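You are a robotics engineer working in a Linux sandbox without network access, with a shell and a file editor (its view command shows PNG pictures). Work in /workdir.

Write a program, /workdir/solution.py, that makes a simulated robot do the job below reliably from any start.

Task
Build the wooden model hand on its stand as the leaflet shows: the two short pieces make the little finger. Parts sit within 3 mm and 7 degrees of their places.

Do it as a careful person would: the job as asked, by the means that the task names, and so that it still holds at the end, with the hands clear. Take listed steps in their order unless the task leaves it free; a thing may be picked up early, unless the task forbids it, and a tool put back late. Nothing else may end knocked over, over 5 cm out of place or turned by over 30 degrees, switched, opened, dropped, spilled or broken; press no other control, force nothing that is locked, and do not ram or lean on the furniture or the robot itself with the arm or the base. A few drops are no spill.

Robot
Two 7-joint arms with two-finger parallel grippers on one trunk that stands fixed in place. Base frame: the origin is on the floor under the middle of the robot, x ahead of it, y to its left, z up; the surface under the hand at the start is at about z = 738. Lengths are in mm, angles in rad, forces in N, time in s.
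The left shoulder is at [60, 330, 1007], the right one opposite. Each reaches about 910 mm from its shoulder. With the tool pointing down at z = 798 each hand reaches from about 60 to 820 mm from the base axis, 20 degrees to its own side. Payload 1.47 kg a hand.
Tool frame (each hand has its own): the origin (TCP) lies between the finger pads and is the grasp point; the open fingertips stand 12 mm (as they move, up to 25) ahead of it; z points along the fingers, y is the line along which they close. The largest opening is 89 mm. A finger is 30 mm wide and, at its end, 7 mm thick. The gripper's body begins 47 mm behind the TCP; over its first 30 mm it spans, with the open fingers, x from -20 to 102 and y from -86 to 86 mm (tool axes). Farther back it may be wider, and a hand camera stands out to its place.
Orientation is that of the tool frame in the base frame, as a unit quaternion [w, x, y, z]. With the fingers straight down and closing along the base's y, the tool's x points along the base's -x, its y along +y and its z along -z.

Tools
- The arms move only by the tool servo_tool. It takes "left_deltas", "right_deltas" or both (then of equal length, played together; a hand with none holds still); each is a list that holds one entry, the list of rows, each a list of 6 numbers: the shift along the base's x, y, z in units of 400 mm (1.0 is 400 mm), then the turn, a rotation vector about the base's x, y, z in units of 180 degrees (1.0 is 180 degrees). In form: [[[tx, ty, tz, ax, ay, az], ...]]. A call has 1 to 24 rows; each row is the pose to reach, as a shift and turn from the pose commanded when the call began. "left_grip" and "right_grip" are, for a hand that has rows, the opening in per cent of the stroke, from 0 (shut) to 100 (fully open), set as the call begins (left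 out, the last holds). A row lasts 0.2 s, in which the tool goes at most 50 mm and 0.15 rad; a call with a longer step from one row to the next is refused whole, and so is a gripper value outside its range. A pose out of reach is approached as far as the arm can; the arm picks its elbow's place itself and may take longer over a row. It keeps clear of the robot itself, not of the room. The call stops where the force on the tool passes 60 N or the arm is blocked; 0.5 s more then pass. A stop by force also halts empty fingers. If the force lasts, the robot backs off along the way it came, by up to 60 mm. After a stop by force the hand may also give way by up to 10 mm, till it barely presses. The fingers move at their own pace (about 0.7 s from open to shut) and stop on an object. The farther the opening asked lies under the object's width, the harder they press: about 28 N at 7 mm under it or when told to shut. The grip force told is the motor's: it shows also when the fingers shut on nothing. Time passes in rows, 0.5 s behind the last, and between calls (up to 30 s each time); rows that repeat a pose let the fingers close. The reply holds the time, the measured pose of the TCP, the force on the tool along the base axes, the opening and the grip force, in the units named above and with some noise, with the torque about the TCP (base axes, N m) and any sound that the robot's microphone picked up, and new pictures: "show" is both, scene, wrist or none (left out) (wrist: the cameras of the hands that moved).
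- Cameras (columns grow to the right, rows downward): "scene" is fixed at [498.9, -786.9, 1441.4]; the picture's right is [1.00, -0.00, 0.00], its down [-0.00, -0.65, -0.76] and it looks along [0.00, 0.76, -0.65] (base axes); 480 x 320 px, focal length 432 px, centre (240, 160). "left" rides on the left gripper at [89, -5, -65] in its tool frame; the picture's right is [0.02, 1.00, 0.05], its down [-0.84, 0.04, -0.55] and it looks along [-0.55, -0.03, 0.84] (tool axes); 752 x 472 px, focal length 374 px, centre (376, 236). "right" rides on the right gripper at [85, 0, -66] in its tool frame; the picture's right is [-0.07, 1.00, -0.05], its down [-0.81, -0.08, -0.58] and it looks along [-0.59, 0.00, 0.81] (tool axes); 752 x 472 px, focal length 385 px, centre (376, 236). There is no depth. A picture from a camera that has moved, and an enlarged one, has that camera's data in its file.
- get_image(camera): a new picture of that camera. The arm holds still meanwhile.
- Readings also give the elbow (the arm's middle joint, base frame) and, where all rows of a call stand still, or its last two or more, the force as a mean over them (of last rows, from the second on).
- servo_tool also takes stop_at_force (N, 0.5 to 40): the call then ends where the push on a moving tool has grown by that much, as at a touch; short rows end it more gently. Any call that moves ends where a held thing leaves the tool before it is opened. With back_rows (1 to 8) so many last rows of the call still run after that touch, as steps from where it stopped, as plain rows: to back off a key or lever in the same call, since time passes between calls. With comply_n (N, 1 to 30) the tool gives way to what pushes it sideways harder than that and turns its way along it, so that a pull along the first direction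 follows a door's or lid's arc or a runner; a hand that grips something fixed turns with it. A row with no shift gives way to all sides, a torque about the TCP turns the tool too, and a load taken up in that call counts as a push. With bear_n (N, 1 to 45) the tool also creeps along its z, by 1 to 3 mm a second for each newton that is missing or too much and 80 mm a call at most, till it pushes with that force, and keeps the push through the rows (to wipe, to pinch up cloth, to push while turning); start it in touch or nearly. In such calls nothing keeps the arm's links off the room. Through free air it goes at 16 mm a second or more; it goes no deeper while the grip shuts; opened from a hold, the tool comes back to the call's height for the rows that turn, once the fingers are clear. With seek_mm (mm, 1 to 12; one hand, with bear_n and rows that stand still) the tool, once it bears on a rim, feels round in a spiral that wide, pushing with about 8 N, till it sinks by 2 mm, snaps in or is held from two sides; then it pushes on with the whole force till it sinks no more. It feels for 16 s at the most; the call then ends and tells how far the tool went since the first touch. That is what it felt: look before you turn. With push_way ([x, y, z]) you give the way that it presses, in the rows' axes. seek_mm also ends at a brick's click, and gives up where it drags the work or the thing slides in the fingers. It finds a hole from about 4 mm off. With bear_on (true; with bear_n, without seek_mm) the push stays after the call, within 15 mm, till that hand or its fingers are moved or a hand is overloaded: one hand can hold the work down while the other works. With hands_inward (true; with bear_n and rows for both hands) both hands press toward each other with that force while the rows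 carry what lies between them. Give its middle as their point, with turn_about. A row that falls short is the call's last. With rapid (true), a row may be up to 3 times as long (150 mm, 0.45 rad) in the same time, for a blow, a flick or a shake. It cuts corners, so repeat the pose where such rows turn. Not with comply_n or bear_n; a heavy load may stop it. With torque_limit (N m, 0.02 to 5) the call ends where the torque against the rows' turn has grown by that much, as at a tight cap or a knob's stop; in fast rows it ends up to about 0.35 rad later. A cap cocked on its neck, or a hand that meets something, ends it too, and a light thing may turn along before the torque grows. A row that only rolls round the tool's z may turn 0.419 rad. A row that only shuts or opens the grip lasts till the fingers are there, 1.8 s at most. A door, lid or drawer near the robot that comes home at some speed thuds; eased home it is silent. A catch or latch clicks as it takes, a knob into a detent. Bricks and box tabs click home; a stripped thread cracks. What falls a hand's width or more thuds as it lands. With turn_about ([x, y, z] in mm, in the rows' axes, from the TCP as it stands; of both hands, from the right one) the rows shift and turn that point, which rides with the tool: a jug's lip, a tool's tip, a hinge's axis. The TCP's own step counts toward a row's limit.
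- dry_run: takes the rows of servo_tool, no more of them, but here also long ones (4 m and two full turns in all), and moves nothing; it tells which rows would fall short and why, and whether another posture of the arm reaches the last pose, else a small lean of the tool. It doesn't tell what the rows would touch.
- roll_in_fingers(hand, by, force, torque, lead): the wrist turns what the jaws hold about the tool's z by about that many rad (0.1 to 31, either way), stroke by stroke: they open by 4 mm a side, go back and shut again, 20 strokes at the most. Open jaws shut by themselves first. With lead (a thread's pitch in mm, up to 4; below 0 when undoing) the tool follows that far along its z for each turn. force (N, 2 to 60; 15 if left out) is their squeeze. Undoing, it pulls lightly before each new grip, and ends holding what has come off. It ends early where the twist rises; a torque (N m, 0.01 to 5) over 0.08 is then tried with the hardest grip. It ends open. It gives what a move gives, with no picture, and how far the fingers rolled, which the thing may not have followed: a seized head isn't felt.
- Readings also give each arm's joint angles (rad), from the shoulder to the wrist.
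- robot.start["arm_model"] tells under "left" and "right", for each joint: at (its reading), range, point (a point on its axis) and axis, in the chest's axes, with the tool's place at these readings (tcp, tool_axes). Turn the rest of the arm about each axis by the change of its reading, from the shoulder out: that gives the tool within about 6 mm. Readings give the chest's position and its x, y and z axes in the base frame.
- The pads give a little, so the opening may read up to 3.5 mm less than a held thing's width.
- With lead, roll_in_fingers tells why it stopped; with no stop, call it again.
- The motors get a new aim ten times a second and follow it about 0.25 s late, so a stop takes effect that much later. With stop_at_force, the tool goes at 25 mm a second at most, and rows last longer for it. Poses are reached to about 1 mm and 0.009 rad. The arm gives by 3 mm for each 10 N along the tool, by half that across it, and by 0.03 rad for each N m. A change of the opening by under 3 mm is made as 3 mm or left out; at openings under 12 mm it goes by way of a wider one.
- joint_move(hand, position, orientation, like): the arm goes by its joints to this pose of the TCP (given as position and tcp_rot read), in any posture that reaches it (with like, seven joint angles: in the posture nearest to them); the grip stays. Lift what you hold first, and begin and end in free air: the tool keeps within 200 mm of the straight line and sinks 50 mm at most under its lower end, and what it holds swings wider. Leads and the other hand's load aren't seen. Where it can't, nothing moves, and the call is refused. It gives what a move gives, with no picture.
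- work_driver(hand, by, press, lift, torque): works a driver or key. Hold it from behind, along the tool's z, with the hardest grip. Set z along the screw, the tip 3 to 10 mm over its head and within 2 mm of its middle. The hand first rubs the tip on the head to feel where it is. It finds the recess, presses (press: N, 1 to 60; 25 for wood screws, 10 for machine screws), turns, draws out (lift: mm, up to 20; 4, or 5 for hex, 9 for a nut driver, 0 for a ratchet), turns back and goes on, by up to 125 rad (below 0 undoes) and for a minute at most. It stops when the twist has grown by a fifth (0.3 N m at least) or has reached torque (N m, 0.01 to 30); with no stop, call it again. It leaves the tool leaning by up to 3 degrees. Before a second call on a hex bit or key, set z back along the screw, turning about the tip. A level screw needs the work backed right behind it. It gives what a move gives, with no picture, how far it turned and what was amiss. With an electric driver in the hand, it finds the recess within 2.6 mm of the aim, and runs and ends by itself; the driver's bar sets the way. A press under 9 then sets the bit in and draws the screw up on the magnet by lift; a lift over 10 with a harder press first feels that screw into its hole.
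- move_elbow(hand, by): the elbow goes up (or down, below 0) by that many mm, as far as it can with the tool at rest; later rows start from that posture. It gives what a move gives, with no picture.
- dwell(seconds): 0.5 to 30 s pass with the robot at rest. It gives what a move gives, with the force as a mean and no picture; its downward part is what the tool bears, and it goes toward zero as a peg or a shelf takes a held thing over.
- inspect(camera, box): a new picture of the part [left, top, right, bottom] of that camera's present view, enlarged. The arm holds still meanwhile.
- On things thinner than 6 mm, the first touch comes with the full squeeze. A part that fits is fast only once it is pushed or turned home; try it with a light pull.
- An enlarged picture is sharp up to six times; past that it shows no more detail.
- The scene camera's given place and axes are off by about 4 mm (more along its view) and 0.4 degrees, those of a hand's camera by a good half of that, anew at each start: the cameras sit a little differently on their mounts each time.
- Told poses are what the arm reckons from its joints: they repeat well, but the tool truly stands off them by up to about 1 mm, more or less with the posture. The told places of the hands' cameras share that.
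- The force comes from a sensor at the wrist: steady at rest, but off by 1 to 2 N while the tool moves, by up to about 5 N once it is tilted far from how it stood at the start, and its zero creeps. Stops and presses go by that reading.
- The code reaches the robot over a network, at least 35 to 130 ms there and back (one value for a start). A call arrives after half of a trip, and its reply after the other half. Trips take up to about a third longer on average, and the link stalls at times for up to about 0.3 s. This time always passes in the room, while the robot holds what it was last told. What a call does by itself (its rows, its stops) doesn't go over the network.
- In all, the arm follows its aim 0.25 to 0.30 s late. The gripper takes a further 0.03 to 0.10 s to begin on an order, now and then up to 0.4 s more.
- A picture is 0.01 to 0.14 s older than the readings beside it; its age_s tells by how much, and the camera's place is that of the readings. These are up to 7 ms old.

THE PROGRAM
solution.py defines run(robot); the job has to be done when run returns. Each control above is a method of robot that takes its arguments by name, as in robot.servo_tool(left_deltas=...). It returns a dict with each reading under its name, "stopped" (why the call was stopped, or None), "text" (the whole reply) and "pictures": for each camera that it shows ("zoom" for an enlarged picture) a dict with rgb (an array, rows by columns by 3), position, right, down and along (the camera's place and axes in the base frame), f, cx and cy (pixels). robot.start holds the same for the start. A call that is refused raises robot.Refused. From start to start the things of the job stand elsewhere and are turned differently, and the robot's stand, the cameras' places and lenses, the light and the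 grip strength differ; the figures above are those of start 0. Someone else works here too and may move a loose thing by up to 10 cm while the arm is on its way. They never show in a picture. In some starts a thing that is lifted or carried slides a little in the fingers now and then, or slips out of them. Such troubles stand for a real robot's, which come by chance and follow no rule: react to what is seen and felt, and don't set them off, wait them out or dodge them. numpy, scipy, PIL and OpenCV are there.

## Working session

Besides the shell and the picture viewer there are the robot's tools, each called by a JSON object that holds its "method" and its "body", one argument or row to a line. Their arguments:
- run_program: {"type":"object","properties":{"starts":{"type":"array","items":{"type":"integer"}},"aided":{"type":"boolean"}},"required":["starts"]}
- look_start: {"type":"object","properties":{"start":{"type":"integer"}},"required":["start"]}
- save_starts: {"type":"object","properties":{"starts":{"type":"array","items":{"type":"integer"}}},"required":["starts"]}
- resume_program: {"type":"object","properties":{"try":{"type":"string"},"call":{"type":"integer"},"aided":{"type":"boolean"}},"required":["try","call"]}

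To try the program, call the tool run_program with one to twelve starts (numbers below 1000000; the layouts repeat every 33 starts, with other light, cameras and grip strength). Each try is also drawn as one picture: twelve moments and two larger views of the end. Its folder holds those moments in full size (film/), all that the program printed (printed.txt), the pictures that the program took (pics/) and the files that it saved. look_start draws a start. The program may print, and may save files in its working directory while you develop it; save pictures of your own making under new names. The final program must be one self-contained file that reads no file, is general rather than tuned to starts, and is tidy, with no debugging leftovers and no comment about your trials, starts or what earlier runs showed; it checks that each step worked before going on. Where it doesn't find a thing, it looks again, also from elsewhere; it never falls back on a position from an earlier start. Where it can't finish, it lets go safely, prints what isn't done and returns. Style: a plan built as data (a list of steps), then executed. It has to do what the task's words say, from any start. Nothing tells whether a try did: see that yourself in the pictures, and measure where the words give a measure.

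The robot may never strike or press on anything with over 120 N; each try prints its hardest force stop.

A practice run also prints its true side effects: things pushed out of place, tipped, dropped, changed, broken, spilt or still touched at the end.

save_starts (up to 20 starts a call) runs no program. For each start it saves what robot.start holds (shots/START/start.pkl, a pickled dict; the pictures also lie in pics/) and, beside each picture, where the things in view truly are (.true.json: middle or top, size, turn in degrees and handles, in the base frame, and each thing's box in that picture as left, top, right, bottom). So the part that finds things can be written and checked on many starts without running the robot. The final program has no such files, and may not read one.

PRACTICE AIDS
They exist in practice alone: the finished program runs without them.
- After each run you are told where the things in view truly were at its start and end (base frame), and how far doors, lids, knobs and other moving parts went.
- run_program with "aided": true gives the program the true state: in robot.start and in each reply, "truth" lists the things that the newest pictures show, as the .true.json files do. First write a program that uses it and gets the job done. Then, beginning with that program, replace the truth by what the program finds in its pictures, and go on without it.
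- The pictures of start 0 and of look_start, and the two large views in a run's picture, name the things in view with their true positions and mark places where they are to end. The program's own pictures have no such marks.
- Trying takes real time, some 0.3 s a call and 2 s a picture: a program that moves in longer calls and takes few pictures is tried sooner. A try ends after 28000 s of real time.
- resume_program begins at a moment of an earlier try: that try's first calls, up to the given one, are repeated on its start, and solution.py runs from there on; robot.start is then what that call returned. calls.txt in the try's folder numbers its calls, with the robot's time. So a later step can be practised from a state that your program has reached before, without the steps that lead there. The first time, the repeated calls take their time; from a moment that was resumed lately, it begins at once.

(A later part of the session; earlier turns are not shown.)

{"method": "run_program", "body": {
  "starts": [363,364,365,366,367,368,369,370,371,372,373,374]
}}

```text
start 363: the program ran to its end; ended at 447 s after 353 calls; force stops 0; side effects: none; picture: runs/028_start363/film.png
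truly, at the start (base frame, mm): wrist stand middle [641.0, -176.0, 770.0], turned 92.0 degrees; wooden palm middle [710.0, -268.0, 788.0], turned 46.0 degrees; long finger joint middle [393.0, -69.0, 762.0], turned -94.0 degrees; long fingertip middle [478.0, -163.0, 764.0], turned -6.0 degrees; long finger joint middle [473.0, 99.0, 762.0], turned 154.0 degrees; long fingertip middle [585.0, 161.0, 764.0], turned 152.0 degrees; long finger joint middle [637.0, -52.0, 762.0], turned 53.0 degrees; long fingertip middle [585.0, 16.0, 776.0], turned -32.0 degrees; short finger joint middle [466.0, -107.0, 756.0], turned 127.0 degrees; short fingertip middle [431.0, 66.0, 757.0], turned -150.0 degrees; thick thumb middle [536.0, -39.0, 780.0], turned 70.0 degrees; peg board middle [516.0, 6.0, 748.0], turned -69.0 degrees; grooved post middle [736.0, -408.0, 820.0], turned -64.0 degrees; grooved post middle [792.0, -380.0, 820.0], turned -64.0 degrees
truly, at the end (base frame, mm): wrist stand middle [641.0, -176.0, 770.0], turned 92.0 degrees; wooden palm middle [641.0, -184.0, 837.0], turned 93.0 degrees; long finger joint middle [642.0, -187.0, 900.0], turned -31.0 degrees; long fingertip middle [640.0, -163.0, 934.0], turned 72.0 degrees; long finger joint middle [643.0, -210.0, 894.0], turned -158.0 degrees; long fingertip middle [643.0, -211.0, 933.0], turned 169.0 degrees; long finger joint middle [640.0, -164.0, 895.0], turned 116.0 degrees; long fingertip middle [642.0, -187.0, 938.0], turned 30.0 degrees; short finger joint middle [639.0, -141.0, 883.0], turned -170.0 degrees; short fingertip middle [640.0, -141.0, 908.0], turned -102.0 degrees; thick thumb middle [645.0, -247.0, 849.0], turned 127.0 degrees; door lever middle [693.0, 612.0, 1018.0], turned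 to -0.0 degrees (shut 0.0, open 40.0); grooved post middle [736.0, -408.0, 820.0], turned -64.0 degrees
truly, parts that move: light switch rocker turns from -7 (shut) to 7 (open) degrees: 7 at the start, 7 to 7 on the way, 7 at the end; door turns from 0 (shut) to 100 (open) degrees: 0 at the start, 0 to 0 on the way, 0 at the end; door lever turns from 0 (shut) to 40 (open) degrees: -0 at the start, -0 to -0 on the way, -0 at the end

start 364: the program ran to its end; ended at 584 s after 416 calls; force stops 0; side effects: none; picture: runs/028_start364/film.png
truly, at the start (base frame, mm): wrist stand middle [583.0, -74.0, 769.0], turned 137.0 degrees; wooden palm middle [808.0, -209.0, 786.0], turned -64.0 degrees; long finger joint middle [641.0, -185.0, 761.0], turned -13.0 degrees; long fingertip middle [612.0, 256.0, 762.0], turned -70.0 degrees; long finger joint middle [446.0, -55.0, 761.0], turned 114.0 degrees; long fingertip middle [647.0, 87.0, 762.0], turned 178.0 degrees; long finger joint middle [455.0, 181.0, 761.0], turned 26.0 degrees; long fingertip middle [738.0, -139.0, 762.0], turned -29.0 degrees; short finger joint middle [526.0, -2.0, 754.0], turned 14.0 degrees; short fingertip middle [487.0, 204.0, 755.0], turned -9.0 degrees; thick thumb middle [739.0, 9.0, 765.0], turned -178.0 degrees; peg board middle [527.0, 101.0, 746.0], turned -54.0 degrees; grooved post middle [772.0, -322.0, 818.0], turned -82.0 degrees
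truly, at the end (base frame, mm): wrist stand middle [583.0, -74.0, 769.0], turned 137.0 degrees; wooden palm middle [578.0, -69.0, 835.0], turned -44.0 degrees; long finger joint middle [575.0, -66.0, 898.0], turned -71.0 degrees; long fingertip middle [558.0, -50.0, 931.0], turned -98.0 degrees; long finger joint middle [558.0, -50.0, 893.0], turned 116.0 degrees; long fingertip middle [575.0, -67.0, 936.0], turned 150.0 degrees; long finger joint middle [592.0, -82.0, 894.0], turned -62.0 degrees; long fingertip middle [592.0, -82.0, 932.0], turned -87.0 degrees; short finger joint middle [609.0, -98.0, 881.0], turned -74.0 degrees; short fingertip middle [609.0, -98.0, 906.0], turned -97.0 degrees; thick thumb middle [532.0, -25.0, 847.0], turned -170.0 degrees; door lever middle [697.0, 703.0, 1016.0], turned to -0.0 degrees (shut 0.0, open 40.0)
truly, parts that move: door lever turns from 0 (shut) to 40 (open) degrees: -0 at the start, -0 to -0 on the way, -0 at the end; light switch rocker turns from -7 (shut) to 7 (open) degrees: 7 at the start, 7 to 7 on the way, 7 at the end

start 365: the program ran to its end; ended at 574 s after 395 calls; force stops 0; side effects: none; picture: runs/028_start365/film.png
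truly, at the start (base frame, mm): wrist stand middle [666.0, 29.0, 775.0], turned 101.0 degrees; wooden palm middle [604.0, -194.0, 792.0], turned 148.0 degrees; long finger joint middle [571.0, 237.0, 768.0], turned 137.0 degrees; long fingertip middle [457.0, 32.0, 769.0], turned -73.0 degrees; long finger joint middle [698.0, 173.0, 780.0], turned 153.0 degrees; long fingertip middle [462.0, 128.0, 769.0], turned 166.0 degrees; long finger joint middle [575.0, -125.0, 768.0], turned -128.0 degrees; long fingertip middle [539.0, -60.0, 769.0], turned -107.0 degrees; short finger joint middle [502.0, -144.0, 762.0], turned 136.0 degrees; short fingertip middle [782.0, -95.0, 762.0], turned -110.0 degrees; thick thumb middle [592.0, -304.0, 772.0], turned -110.0 degrees; peg board middle [614.0, 157.0, 754.0], turned -86.0 degrees; grooved post middle [662.0, -363.0, 827.0], turned -66.0 degrees; peep sight middle [576.0, -403.0, 766.0], turned -105.0 degrees; grooved post middle [719.0, -338.0, 827.0], turned -66.0 degrees
truly, at the end (base frame, mm): wrist stand middle [666.0, 29.0, 775.0], turned 101.0 degrees; wooden palm middle [667.0, 21.0, 838.0], turned 100.0 degrees; long finger joint middle [672.0, -4.0, 892.0], turned 147.0 degrees; long fingertip middle [665.0, 39.0, 928.0], turned -124.0 degrees; long finger joint middle [668.0, 18.0, 897.0], turned 87.0 degrees; long fingertip middle [668.0, 18.0, 932.0], turned 145.0 degrees; long finger joint middle [664.0, 39.0, 893.0], turned -163.0 degrees; long fingertip middle [672.0, -4.0, 927.0], turned -82.0 degrees; short finger joint middle [660.0, 61.0, 881.0], turned 103.0 degrees; short fingertip middle [660.0, 61.0, 904.0], turned -159.0 degrees; thick thumb middle [678.0, -37.0, 849.0], turned -19.0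 degrees; peep sight middle [576.0, -403.0, 766.0], turned -105.0 degrees; grooved post middle [662.0, -363.0, 827.0], turned -66.0 degrees; grooved post middle [719.0, -338.0, 827.0], turned -66.0 degrees
truly, parts that move: light switch rocker turns from -7 (shut) to 7 (open) degrees: 7 at the start, 7 to 7 on the way, 7 at the end

start 366: the program ran to its end; ended at 545 s after 381 calls; force stops 0; side effects: none; picture: runs/028_start366/film.png
truly, at the start (base frame, mm): wrist stand middle [626.0, -78.0, 767.0], turned 95.0 degrees; wooden palm middle [816.0, -179.0, 782.0], turned -96.0 degrees; long finger joint middle [574.0, 128.0, 771.0], turned 175.0 degrees; long fingertip middle [643.0, 331.0, 744.0], turned 40.0 degrees; long finger joint middle [552.0, 10.0, 759.0], turned 167.0 degrees; long fingertip middle [471.0, -34.0, 760.0], turned -100.0 degrees; long finger joint middle [517.0, 46.0, 771.0], turned -50.0 degrees; long fingertip middle [517.0, -12.0, 760.0], turned 1.0 degrees; short finger joint middle [638.0, 139.0, 754.0], turned -15.0 degrees; short fingertip middle [699.0, 88.0, 754.0], turned 124.0 degrees; thick thumb middle [712.0, 12.0, 764.0], turned 29.0 degrees; peg board middle [520.0, 102.0, 746.0], turned -46.0 degrees
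truly, at the end (base frame, mm): wrist stand middle [626.0, -78.0, 767.0], turned 95.0 degrees; wooden palm middle [626.0, -71.0, 827.0], turned -85.0 degrees; long finger joint middle [626.0, -68.0, 884.0], turned 105.0 degrees; long fingertip middle [623.0, -47.0, 914.0], turned 140.0 degrees; long finger joint middle [627.0, -89.0, 880.0], turned -53.0 degrees; long fingertip middle [628.0, -89.0, 915.0], turned 145.0 degrees; long finger joint middle [624.0, -47.0, 879.0], turned -104.0 degrees; long fingertip middle [626.0, -68.0, 918.0], turned -129.0 degrees; short finger joint middle [629.0, -110.0, 868.0], turned 50.0 degrees; short fingertip middle [629.0, -110.0, 891.0], turned -140.0 degrees; thick thumb middle [621.0, -14.0, 837.0], turned 17.0 degrees; door lever middle [649.0, 734.0, 1017.0], turned to -0.0 degrees (shut 0.0, open 40.0)
truly, parts that move: door lever turns from 0 (shut) to 40 (open) degrees: -0 at the start, -0 to -0 on the way, -0 at the end; light switch rocker turns from -7 (shut) to 7 (open) degrees: 7 at the start, 7 to 7 on the way, 7 at the end

start 367: the program ran to its end; ended at 515 s after 350 calls; force stops 0; side effects: none; picture: runs/028_start367/film.png
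truly, at the start (base frame, mm): wrist stand middle [587.0, -46.0, 762.0], turned -64.0 degrees; wooden palm middle [705.0, -323.0, 778.0], turned -169.0 degrees; long finger joint middle [473.0, -10.0, 755.0], turned -165.0 degrees; long fingertip middle [428.0, 96.0, 767.0], turned 26.0 degrees; long finger joint middle [663.0, -190.0, 755.0], turned -18.0 degrees; long fingertip middle [499.0, -47.0, 756.0], turned -65.0 degrees; long finger joint middle [638.0, -127.0, 755.0], turned 128.0 degrees; long fingertip middle [381.0, 76.0, 756.0], turned 18.0 degrees; short finger joint middle [752.0, -140.0, 749.0], turned 169.0 degrees; short fingertip middle [510.0, -189.0, 749.0], turned 81.0 degrees; thick thumb middle [415.0, -57.0, 759.0], turned -172.0 degrees; peg board middle [515.0, 116.0, 741.0], turned -48.0 degrees; grooved post middle [762.0, -396.0, 815.0], turned -63.0 degrees; peep sight middle [688.0, -488.0, 753.0], turned -87.0 degrees; grooved post middle [817.0, -368.0, 815.0], turned -63.0 degrees
truly, at the end (base frame, mm): wrist stand middle [587.0, -46.0, 762.0], turned -64.0 degrees; wooden palm middle [590.0, -53.0, 822.0], turned 116.0 degrees; long finger joint middle [592.0, -55.0, 878.0], turned -95.0 degrees; long fingertip middle [601.0, -75.0, 908.0], turned 97.0 degrees; long finger joint middle [601.0, -74.0, 873.0], turned 82.0 degrees; long fingertip middle [583.0, -37.0, 909.0], turned -40.0 degrees; long finger joint middle [582.0, -37.0, 874.0], turned -56.0 degrees; long fingertip middle [592.0, -56.0, 912.0], turned 89.0 degrees; short finger joint middle [573.0, -18.0, 863.0], turned 90.0 degrees; short fingertip middle [574.0, -18.0, 885.0], turned -179.0 degrees; thick thumb middle [615.0, -104.0, 832.0], turned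 87.0 degrees; door lever middle [722.0, 668.0, 1013.0], turned to -0.0 degrees (shut 0.0, open 40.0)
truly, parts that move: door lever turns from 0 (shut) to 40 (open) degrees: -0 at the start, -0 to -0 on the way, -0 at the end

start 368: the program ran to its end; ended at 547 s after 398 calls; force stops 0; side effects: none; picture: runs/028_start368/film.png
truly, at the start (base frame, mm): wrist stand middle [769.0, 13.0, 769.0], turned -52.0 degrees; wooden palm middle [614.0, -113.0, 786.0], turned 153.0 degrees; long finger joint middle [503.0, 190.0, 762.0], turned -150.0 degrees; long fingertip middle [440.0, 126.0, 763.0], turned -80.0 degrees; long finger joint middle [676.0, -28.0, 762.0], turned -23.0 degrees; long fingertip middle [570.0, 276.0, 763.0], turned -29.0 degrees; long finger joint middle [667.0, 222.0, 762.0], turned 49.0 degrees; long fingertip middle [753.0, 146.0, 763.0], turned 144.0 degrees; short finger joint middle [585.0, 170.0, 768.0], turned -123.0 degrees; short fingertip middle [611.0, 297.0, 756.0], turned -100.0 degrees; thick thumb middle [669.0, -179.0, 766.0], turned 14.0 degrees; peg board middle [549.0, 100.0, 748.0], turned -51.0 degrees
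truly, at the end (base frame, mm): wrist stand middle [769.0, 13.0, 769.0], turned -52.0 degrees; wooden palm middle [774.0, 7.0, 831.0], turned 128.0 degrees; long finger joint middle [763.0, 22.0, 886.0], turned 142.0 degrees; long fingertip middle [789.0, -13.0, 921.0], turned -57.0 degrees; long finger joint middle [776.0, 5.0, 890.0], turned -44.0 degrees; long fingertip middle [763.0, 22.0, 922.0], turned -111.0 degrees; long finger joint middle [789.0, -13.0, 885.0], turned 42.0 degrees; long fingertip middle [776.0, 5.0, 926.0], turned 107.0 degrees; short finger joint middle [750.0, 38.0, 874.0], turned 155.0 degrees; short fingertip middle [749.0, 38.0, 897.0], turned -151.0 degrees; thick thumb middle [810.0, -40.0, 842.0], turned -5.0 degrees; door lever middle [618.0, 753.0, 1019.0], turned to -0.0 degrees (shut 0.0, open 40.0); light switch rocker middle [900.0, 450.0, 1191.0], turned to 7.0 degrees (shut -7.0, open 7.0)
truly, parts that move: door lever turns from 0 (shut) to 40 (open) degrees: -0 at the start, -0 to -0 on the way, -0 at the end; light switch rocker turns from -7 (shut) to 7 (open) degrees: 7 at the start, 7 to 7 on the way, 7 at the end

start 369: the program ran to its end; ended at 462 s after 350 calls; force stops 0; side effects: none; picture: runs/028_start369/film.png
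truly, at the start (base frame, mm): wrist stand middle [613.0, 169.0, 781.0], turned -23.0 degrees; wooden palm middle [755.0, -26.0, 797.0], turned 89.0 degrees; long finger joint middle [757.0, 183.0, 773.0], turned -163.0 degrees; long fingertip middle [474.0, 115.0, 774.0], turned -109.0 degrees; long finger joint middle [631.0, 326.0, 773.0], turned -109.0 degrees; long fingertip middle [424.0, 173.0, 774.0], turned -21.0 degrees; long finger joint middle [724.0, 143.0, 773.0], turned -99.0 degrees; long fingertip middle [761.0, 238.0, 774.0], turned 47.0 degrees; short finger joint middle [367.0, 144.0, 767.0], turned 27.0 degrees; short fingertip middle [470.0, 370.0, 768.0], turned 101.0 degrees; thick thumb middle [792.0, 129.0, 778.0], turned 84.0 degrees; peg board middle [495.0, 275.0, 759.0], turned -51.0 degrees
truly, at the end (base frame, mm): wrist stand middle [613.0, 169.0, 781.0], turned -23.0 degrees; wooden palm middle [607.0, 172.0, 843.0], turned -23.0 degrees; long finger joint middle [604.0, 173.0, 902.0], turned -170.0 degrees; long fingertip middle [584.0, 182.0, 933.0], turned -101.0 degrees; long finger joint middle [583.0, 182.0, 897.0], turned -132.0 degrees; long fingertip middle [604.0, 173.0, 938.0], turned -13.0 degrees; long finger joint middle [624.0, 165.0, 898.0], turned -105.0 degrees; long fingertip middle [624.0, 164.0, 934.0], turned 24.0 degrees; short finger joint middle [644.0, 156.0, 886.0], turned 35.0 degrees; short fingertip middle [643.0, 156.0, 910.0], turned 79.0 degrees; thick thumb middle [552.0, 195.0, 854.0], turned -140.0 degrees; peg board middle [495.0, 275.0, 759.0], turned -51.0 degrees; light switch rocker middle [779.0, 624.0, 1202.0], turned to 7.0 degrees (shut -7.0, open 7.0); leaflet middle [792.0,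 413.0, 886.0], turned -25.0 degrees; door lever middle [463.0, 890.0, 1030.0], turned to -0.0 degrees (shut 0.0, open 40.0)
truly, parts that move: light switch rocker turns from -7 (shut) to 7 (open) degrees: 7 at the start, 7 to 7 on the way, 7 at the end; door lever turns from 0 (shut) to 40 (open) degrees: -0 at the start, -0 to -0 on the way, -0 at the end

start 370: the program ran to its end; ended at 489 s after 372 calls; force stops 0; side effects: none; picture: runs/028_start370/film.png
truly, at the start (base frame, mm): wrist stand middle [624.0, 70.0, 768.0], turned -33.0 degrees; wooden palm middle [842.0, 26.0, 783.0], turned -50.0 degrees; long finger joint middle [487.0, -44.0, 761.0], turned 115.0 degrees; long fingertip middle [478.0, 36.0, 762.0], turned 167.0 degrees; long finger joint middle [463.0, 170.0, 772.0], turned 98.0 degrees; long fingertip middle [584.0, -26.0, 762.0], turned 20.0 degrees; long finger joint middle [648.0, -28.0, 761.0], turned 34.0 degrees; long fingertip middle [722.0, 102.0, 762.0], turned -125.0 degrees; short finger joint middle [526.0, -91.0, 755.0], turned -5.0 degrees; short fingertip middle [541.0, 270.0, 756.0], turned 176.0 degrees; thick thumb middle [769.0, -183.0, 765.0], turned -19.0 degrees; peg board middle [418.0, 131.0, 747.0], turned -29.0 degrees; leaflet middle [783.0, 265.0, 862.0], turned -34.0 degrees
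truly, at the end (base frame, mm): wrist stand middle [624.0, 70.0, 768.0], turned -33.0 degrees; wooden palm middle [618.0, 74.0, 827.0], turned -33.0 degrees; long finger joint middle [598.0, 87.0, 878.0], turned 130.0 degrees; long fingertip middle [615.0, 76.0, 917.0], turned 164.0 degrees; long finger joint middle [616.0, 76.0, 883.0], turned 68.0 degrees; long fingertip middle [598.0, 87.0, 912.0], turned 15.0 degrees; long finger joint middle [633.0, 64.0, 879.0], turned 2.0 degrees; long fingertip middle [633.0, 65.0, 913.0], turned -127.0 degrees; short finger joint middle [650.0, 53.0, 868.0], turned 8.0 degrees; short fingertip middle [650.0, 53.0, 890.0], turned 162.0 degrees; thick thumb middle [571.0, 104.0, 838.0], turned -21.0 degrees; door lever middle [461.0, 784.0, 1019.0], turned to -0.0 degrees (shut 0.0, open 40.0); light switch rocker middle [767.0, 507.0, 1191.0], turned to 7.0 degrees (shut -7.0, open 7.0)
truly, parts that move: door lever turns from 0 (shut) to 40 (open) degrees: -0 at the start, -0 to -0 on the way, -0 at the end; light switch rocker turns from -7 (shut) to 7 (open) degrees: 7 at the start, 7 to 7 on the way, 7 at the end

start 371: the program ran to its end; ended at 515 s after 384 calls; force stops 0; side effects: none; picture: runs/028_start371/film.png
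truly, at the start (base frame, mm): wrist stand middle [660.0, -107.0, 774.0], turned -62.0 degrees; wooden palm middle [756.0, -295.0, 790.0], turned 5.0 degrees; long finger joint middle [506.0, -30.0, 767.0], turned 146.0 degrees; long fingertip middle [538.0, -108.0, 768.0], turned -131.0 degrees; long finger joint middle [440.0, -141.0, 767.0], turned -160.0 degrees; long fingertip middle [600.0, -180.0, 768.0], turned 32.0 degrees; long finger joint middle [514.0, 69.0, 778.0], turned -161.0 degrees; long fingertip middle [520.0, 140.0, 768.0], turned 106.0 degrees; short finger joint middle [578.0, 175.0, 762.0], turned 87.0 degrees; short fingertip middle [552.0, -289.0, 762.0], turned 166.0 degrees; thick thumb middle [607.0, -234.0, 771.0], turned 155.0 degrees; peg board middle [448.0, 22.0, 754.0], turned -46.0 degrees; leaflet middle [809.0, 134.0, 876.0], turned -54.0 degrees
truly, at the end (base frame, mm): wrist stand middle [660.0, -107.0, 774.0], turned -62.0 degrees; wooden palm middle [663.0, -113.0, 833.0], turned 118.0 degrees; long finger joint middle [655.0, -98.0, 885.0], turned -140.0 degrees; long fingertip middle [655.0, -98.0, 918.0], turned -57.0 degrees; long finger joint middle [665.0, -116.0, 888.0], turned -73.0 degrees; long fingertip middle [665.0, -116.0, 922.0], turned -180.0 degrees; long finger joint middle [675.0, -134.0, 884.0], turned -119.0 degrees; long fingertip middle [675.0, -134.0, 918.0], turned 135.0 degrees; short finger joint middle [646.0, -80.0, 873.0], turned 42.0 degrees; short fingertip middle [646.0, -80.0, 895.0], turned -90.0 degrees; thick thumb middle [690.0, -163.0, 843.0], turned 109.0 degrees; door lever middle [664.0, 654.0, 1026.0], turned to -0.0 degrees (shut 0.0, open 40.0); peep sight middle [700.0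, -444.0, 766.0], turned 22.0 degrees
truly, parts that move: door lever turns from 0 (shut) to 40 (open) degrees: -0 at the start, -0 to -0 on the way, -0 at the end

start 372: the program ran to its end; ended at 603 s after 446 calls; force stops 0; side effects: none; picture: runs/028_start372/film.png
truly, at the start (base frame, mm): wrist stand middle [596.0, 461.0, 764.0], turned -105.0 degrees; wooden palm middle [732.0, 466.0, 781.0], turned 78.0 degrees; long finger joint middle [328.0, 505.0, 756.0], turned 178.0 degrees; long fingertip middle [429.0, 485.0, 770.0], turned 46.0 degrees; long finger joint middle [552.0, 256.0, 756.0], turned 117.0 degrees; long fingertip middle [616.0, 353.0, 757.0], turned -175.0 degrees; long finger joint middle [357.0, 276.0, 756.0], turned 15.0 degrees; long fingertip middle [311.0, 472.0, 757.0], turned 121.0 degrees; short finger joint middle [478.0, 334.0, 750.0], turned -77.0 degrees; short fingertip middle [430.0, 346.0, 739.0], turned -123.0 degrees; thick thumb middle [819.0, 514.0, 761.0], turned 135.0 degrees; peg board middle [375.0, 439.0, 742.0], turned -23.0 degrees; leaflet middle [571.0, 683.0, 867.0], turned -10.0 degrees; light switch rocker middle [488.0, 874.0, 1185.0], turned to 7.0 degrees (shut -7.0, open 7.0)
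truly, at the end (base frame, mm): wrist stand middle [596.0, 461.0, 764.0], turned -105.0 degrees; wooden palm middle [594.0, 454.0, 828.0], turned 75.0 degrees; long finger joint middle [600.0, 472.0, 884.0], turned -18.0 degrees; long fingertip middle [588.0, 428.0, 920.0], turned 76.0 degrees; long finger joint middle [588.0, 429.0, 883.0], turned -153.0 degrees; long fingertip middle [600.0, 472.0, 921.0], turned -175.0 degrees; long finger joint middle [594.0, 450.0, 889.0], turned -165.0 degrees; long fingertip middle [594.0, 450.0, 926.0], turned 60.0 degrees; short finger joint middle [606.0, 493.0, 872.0], turned -2.0 degrees; short fingertip middle [606.0, 493.0, 896.0], turned 60.0 degrees; thick thumb middle [578.0, 394.0, 839.0], turned 114.0 degrees; peg board middle [375.0, 439.0, 742.0], turned -23.0 degrees; leaflet middle [571.0, 683.0, 867.0], turned -10.0 degrees; light switch rocker middle [488.0, 874.0, 1185.0], turned to 7.0 degrees (shut -7.0, open 7.0)
truly, parts that move: light switch rocker turns from -7 (shut) to 7 (open) degrees: 7 at the start, 7 to 7 on the way, 7 at the end; door lever turns from 0 (shut) to 40 (open) degrees: -0 at the start, -0 to -0 on the way, -0 at the end

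start 373: the program ran to its end; ended at 533 s after 370 calls; force stops 0; side effects: none; picture: runs/028_start373/film.png
truly, at the start (base frame, mm): wrist stand middle [620.0, 113.0, 775.0], turned -38.0 degrees; wooden palm middle [686.0, 24.0, 791.0], turned -139.0 degrees; long finger joint middle [589.0, -50.0, 768.0], turned -7.0 degrees; long fingertip middle [549.0, 79.0, 768.0], turned 16.0 degrees; long finger joint middle [484.0, 249.0, 779.0], turned -156.0 degrees; long fingertip middle [570.0, 273.0, 768.0], turned -105.0 degrees; long finger joint middle [502.0, 65.0, 768.0], turned 76.0 degrees; long fingertip middle [798.0, 123.0, 768.0], turned -126.0 degrees; short finger joint middle [506.0, 189.0, 773.0], turned 18.0 degrees; short fingertip middle [458.0, 21.0, 762.0], turned 54.0 degrees; thick thumb middle [556.0, -92.0, 772.0], turned 78.0 degrees; peg board middle [480.0, 249.0, 754.0], turned -28.0 degrees
truly, at the end (base frame, mm): wrist stand middle [620.0, 113.0, 775.0], turned -38.0 degrees; wooden palm middle [626.0, 108.0, 836.0], turned 140.0 degrees; long finger joint middle [645.0, 92.0, 888.0], turned 43.0 degrees; long fingertip middle [646.0, 92.0, 923.0], turned 51.0 degrees; long finger joint middle [612.0, 120.0, 889.0], turned -180.0 degrees; long fingertip middle [629.0, 106.0, 928.0], turned -145.0 degrees; long finger joint middle [629.0, 106.0, 893.0], turned 66.0 degrees; long fingertip middle [612.0, 120.0, 924.0], turned -137.0 degrees; short finger joint middle [596.0, 133.0, 878.0], turned -142.0 degrees; short fingertip middle [596.0, 133.0, 901.0], turned 62.0 degrees; thick thumb middle [671.0, 71.0, 847.0], turned 53.0 degrees; peg board middle [480.0, 249.0, 754.0], turned -28.0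 degrees; door lever middle [531.0, 849.0, 1025.0], turned to -0.0 degrees (shut 0.0, open 40.0)
truly, parts that move: door lever turns from 0 (shut) to 40 (open) degrees: -0 at the start, -0 to -0 on the way, -0 at the end

start 374: the program ran to its end; ended at 483 s after 355 calls; force stops 0; side effects: none; picture: runs/028_start374/film.png
truly, at the start (base frame, mm): wrist stand middle [631.0, -46.0, 780.0], turned -119.0 degrees; wooden palm middle [785.0, -271.0, 796.0], turned 24.0 degrees; long finger joint middle [710.0, -136.0, 773.0], turned 30.0 degrees; long fingertip middle [600.0, -162.0, 774.0], turned -116.0 degrees; long finger joint middle [479.0, 17.0, 784.0], turned -162.0 degrees; long fingertip middle [529.0, 162.0, 774.0], turned 171.0 degrees; long finger joint middle [476.0, -138.0, 773.0], turned -97.0 degrees; long fingertip middle [401.0, 73.0, 774.0], turned -127.0 degrees; short finger joint middle [530.0, 16.0, 778.0], turned 13.0 degrees; short fingertip middle [597.0, -237.0, 767.0], turned 113.0 degrees; thick thumb middle [701.0, -181.0, 777.0], turned 135.0 degrees; peg board middle [524.0, 35.0, 759.0], turned -58.0 degrees; grooved post middle [799.0, -357.0, 832.0], turned -74.0 degrees
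truly, at the end (base frame, mm): wrist stand middle [631.0, -46.0, 780.0], turned -119.0 degrees; wooden palm middle [627.0, -52.0, 840.0], turned 60.0 degrees; long finger joint middle [615.0, -73.0, 893.0], turned 76.0 degrees; long fingertip middle [637.0, -36.0, 928.0], turned -102.0 degrees; long finger joint middle [637.0, -36.0, 893.0], turned -147.0 degrees; long fingertip middle [616.0, -73.0, 927.0], turned 179.0 degrees; long finger joint middle [626.0, -55.0, 897.0], turned -52.0 degrees; long fingertip middle [626.0, -54.0, 932.0], turned -112.0 degrees; short finger joint middle [647.0, -18.0, 882.0], turned 44.0 degrees; short fingertip middle [647.0, -18.0, 905.0], turned 54.0 degrees; thick thumb middle [599.0, -102.0, 851.0], turned 163.0 degrees; door lever middle [674.0, 666.0, 1031.0], turned to -0.0 degrees (shut 0.0, open 40.0)
truly, parts that move: door lever turns from 0 (shut) to 40 (open) degrees: -0 at the start, -0 to -0 on the way, -0 at the end
```

```bash
cd /workdir && python3 dev/sum.py 28; grep -h NOTE runs/028_*/printed.txt | awk '{print $(NF-3), $(NF-1)}' | sort -n | tail -3;  grep -h NOTE runs/028_*/printed.txt | awk '{print $(NF-1), $(NF-3)}' | sort -n | tail -5
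```

```text
== 028_start363 [353 t447 c75] END The hand is built. | surveys 1 merit 1.31 id 0.47@240 pick 0.00@0 held 0.73@342 base 0.80@170 sits 0.76@349 rests 0 watch 1
== 028_start364 [416 t584 c144] END The hand is built. | surveys 1 merit 1.17 id 0.79@99 pick 0.00@0 held 0.59@276 base 0.71@246 sits 0.69@291 rests 1 watch 4
     [89 t189 c97]   STOP servo_tool 3 stopped in row 5 (left hand): force
     [172 t294 c106]   STOP servo_tool 7 stopped in row 9 (left hand): force
== 028_start365 [395 t574 c119] END The hand is built. | surveys 1 merit 1.22 id 0.92@122 pick 0.00@0 held 0.64@233 base 0.77@107 sits 0.81@143 rests 1 watch 3
     [353 t514 c113]   STOP servo_tool 3 stopped in row 6 (right hand): force
== 028_start366 [379 t545 c105] END The hand is built. | surveys 1 merit 1.2 id 0.64@245 pick 0.00@0 held 0.69@355 base 0.78@225 sits 0.78@237 rests 0 watch 2
     [102 t185 c57]   REFUSED joint_move was refused: it found no way there; nothing moved left [703.4, 15.8, 863.1] [0.401, 0.637, 0.0
     [250 t371 c79]   STOP servo_tool 2.5 stopped in row 9 (left hand): force
     [253 t377 c80]   REFUSED joint_move was refused: it found no way there; nothing moved left [539.8, 289.3, 856.4] [-0.176, 0.105, 0
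== 028_start367 [350 t515 c128] END The hand is built. | surveys 1 merit 1.31 id 0.89@55 pick 0.00@0 held 0.70@337 base 0.80@69 sits 0.81@105 rests 0 watch 1
== 028_start368 [397 t547 c82] END The hand is built. | surveys 1 merit 1.23 id 0.87@188 pick 0.00@0 held 0.70@203 base 0.66@106 sits 0.80@228 rests 0 watch 4
     [205 t285 c50]   STOP servo_tool 7 stopped in row 9 (left hand): force
     [217 t303 c56]   STOP servo_tool 7 stopped in row 10 (left hand): force
     [220 t308 c56]   STOP servo_tool 7 stopped in row 9 (left hand): force
     [374 t512 c80]   REFUSED joint_move was refused: it found no way there; nothing moved left [640.4, 266.3, 859.6] [0.194, 0.387, 0.
== 028_start369 [349 t462 c80] END The hand is built. | surveys 1 merit 1.19 id 0.90@59 pick 0.00@0 held 0.72@336 base 0.83@70 sits 0.88@228 rests 0 watch 1
     [64 t127 c47]   REFUSED joint_move was refused: it found no way there; nothing moved right [754.6, -32.7, 892.0] [0.052, 1.061, 0.
== 028_start370 [372 t489 c83] END The hand is built. | surveys 1 merit 1.28 id 0.91@70 pick 0.00@0 held 0.41@346 base 0.82@84 sits 0.83@363 rests 0 watch 2
== 028_start371 [384 t515 c106] END The hand is built. | surveys 1 merit 1.28 id 0.85@59 pick 0.00@0 held 0.63@232 base 0.78@176 sits 0.75@125 rests 0 watch 4
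     [75 t151 c52]   STOP servo_tool 7 stopped in row 8 (right hand): force
     [243 t349 c83]   STOP servo_tool 7 stopped in row 9 (left hand): force
== 028_start372 [446 t603 c124] END The hand is built. | surveys 1 merit 1.24 id 0.67@177 pick 0.00@0 held 0.61@265 base 0.75@191 sits 0.64@374 rests 1 watch 7
     [77 t134 c48]   STOP servo_tool 7 stopped in row 8 (left hand): force
     [221 t310 c75]   STOP servo_tool 7 stopped in row 8 (left hand): force
     [395 t528 c116]   STOP servo_tool 2.5 stopped in row 9 (left hand): force
== 028_start373 [370 t533 c100] END The hand is built. | surveys 1 merit 1.3 id 0.84@122 pick 0.00@0 held 0.50@335 base 0.71@108 sits 0.72@115 rests 0 watch 3
     [347 t493 c93]   STOP servo_tool 7 stopped in row 8 (left hand): force
== 028_start374 [355 t482 c94] END The hand is built. | surveys 1 merit 1.31 id 0.88@62 pick 0.00@0 held 0.70@133 base 0.80@167 sits 0.85@317 rests 0 watch 1
1.3 0.8
1.3 3.5
1.6 3.4
2.8 0.6
2.8 0.6
3.3 0.6
3.4 1.6
3.5 1.3
```

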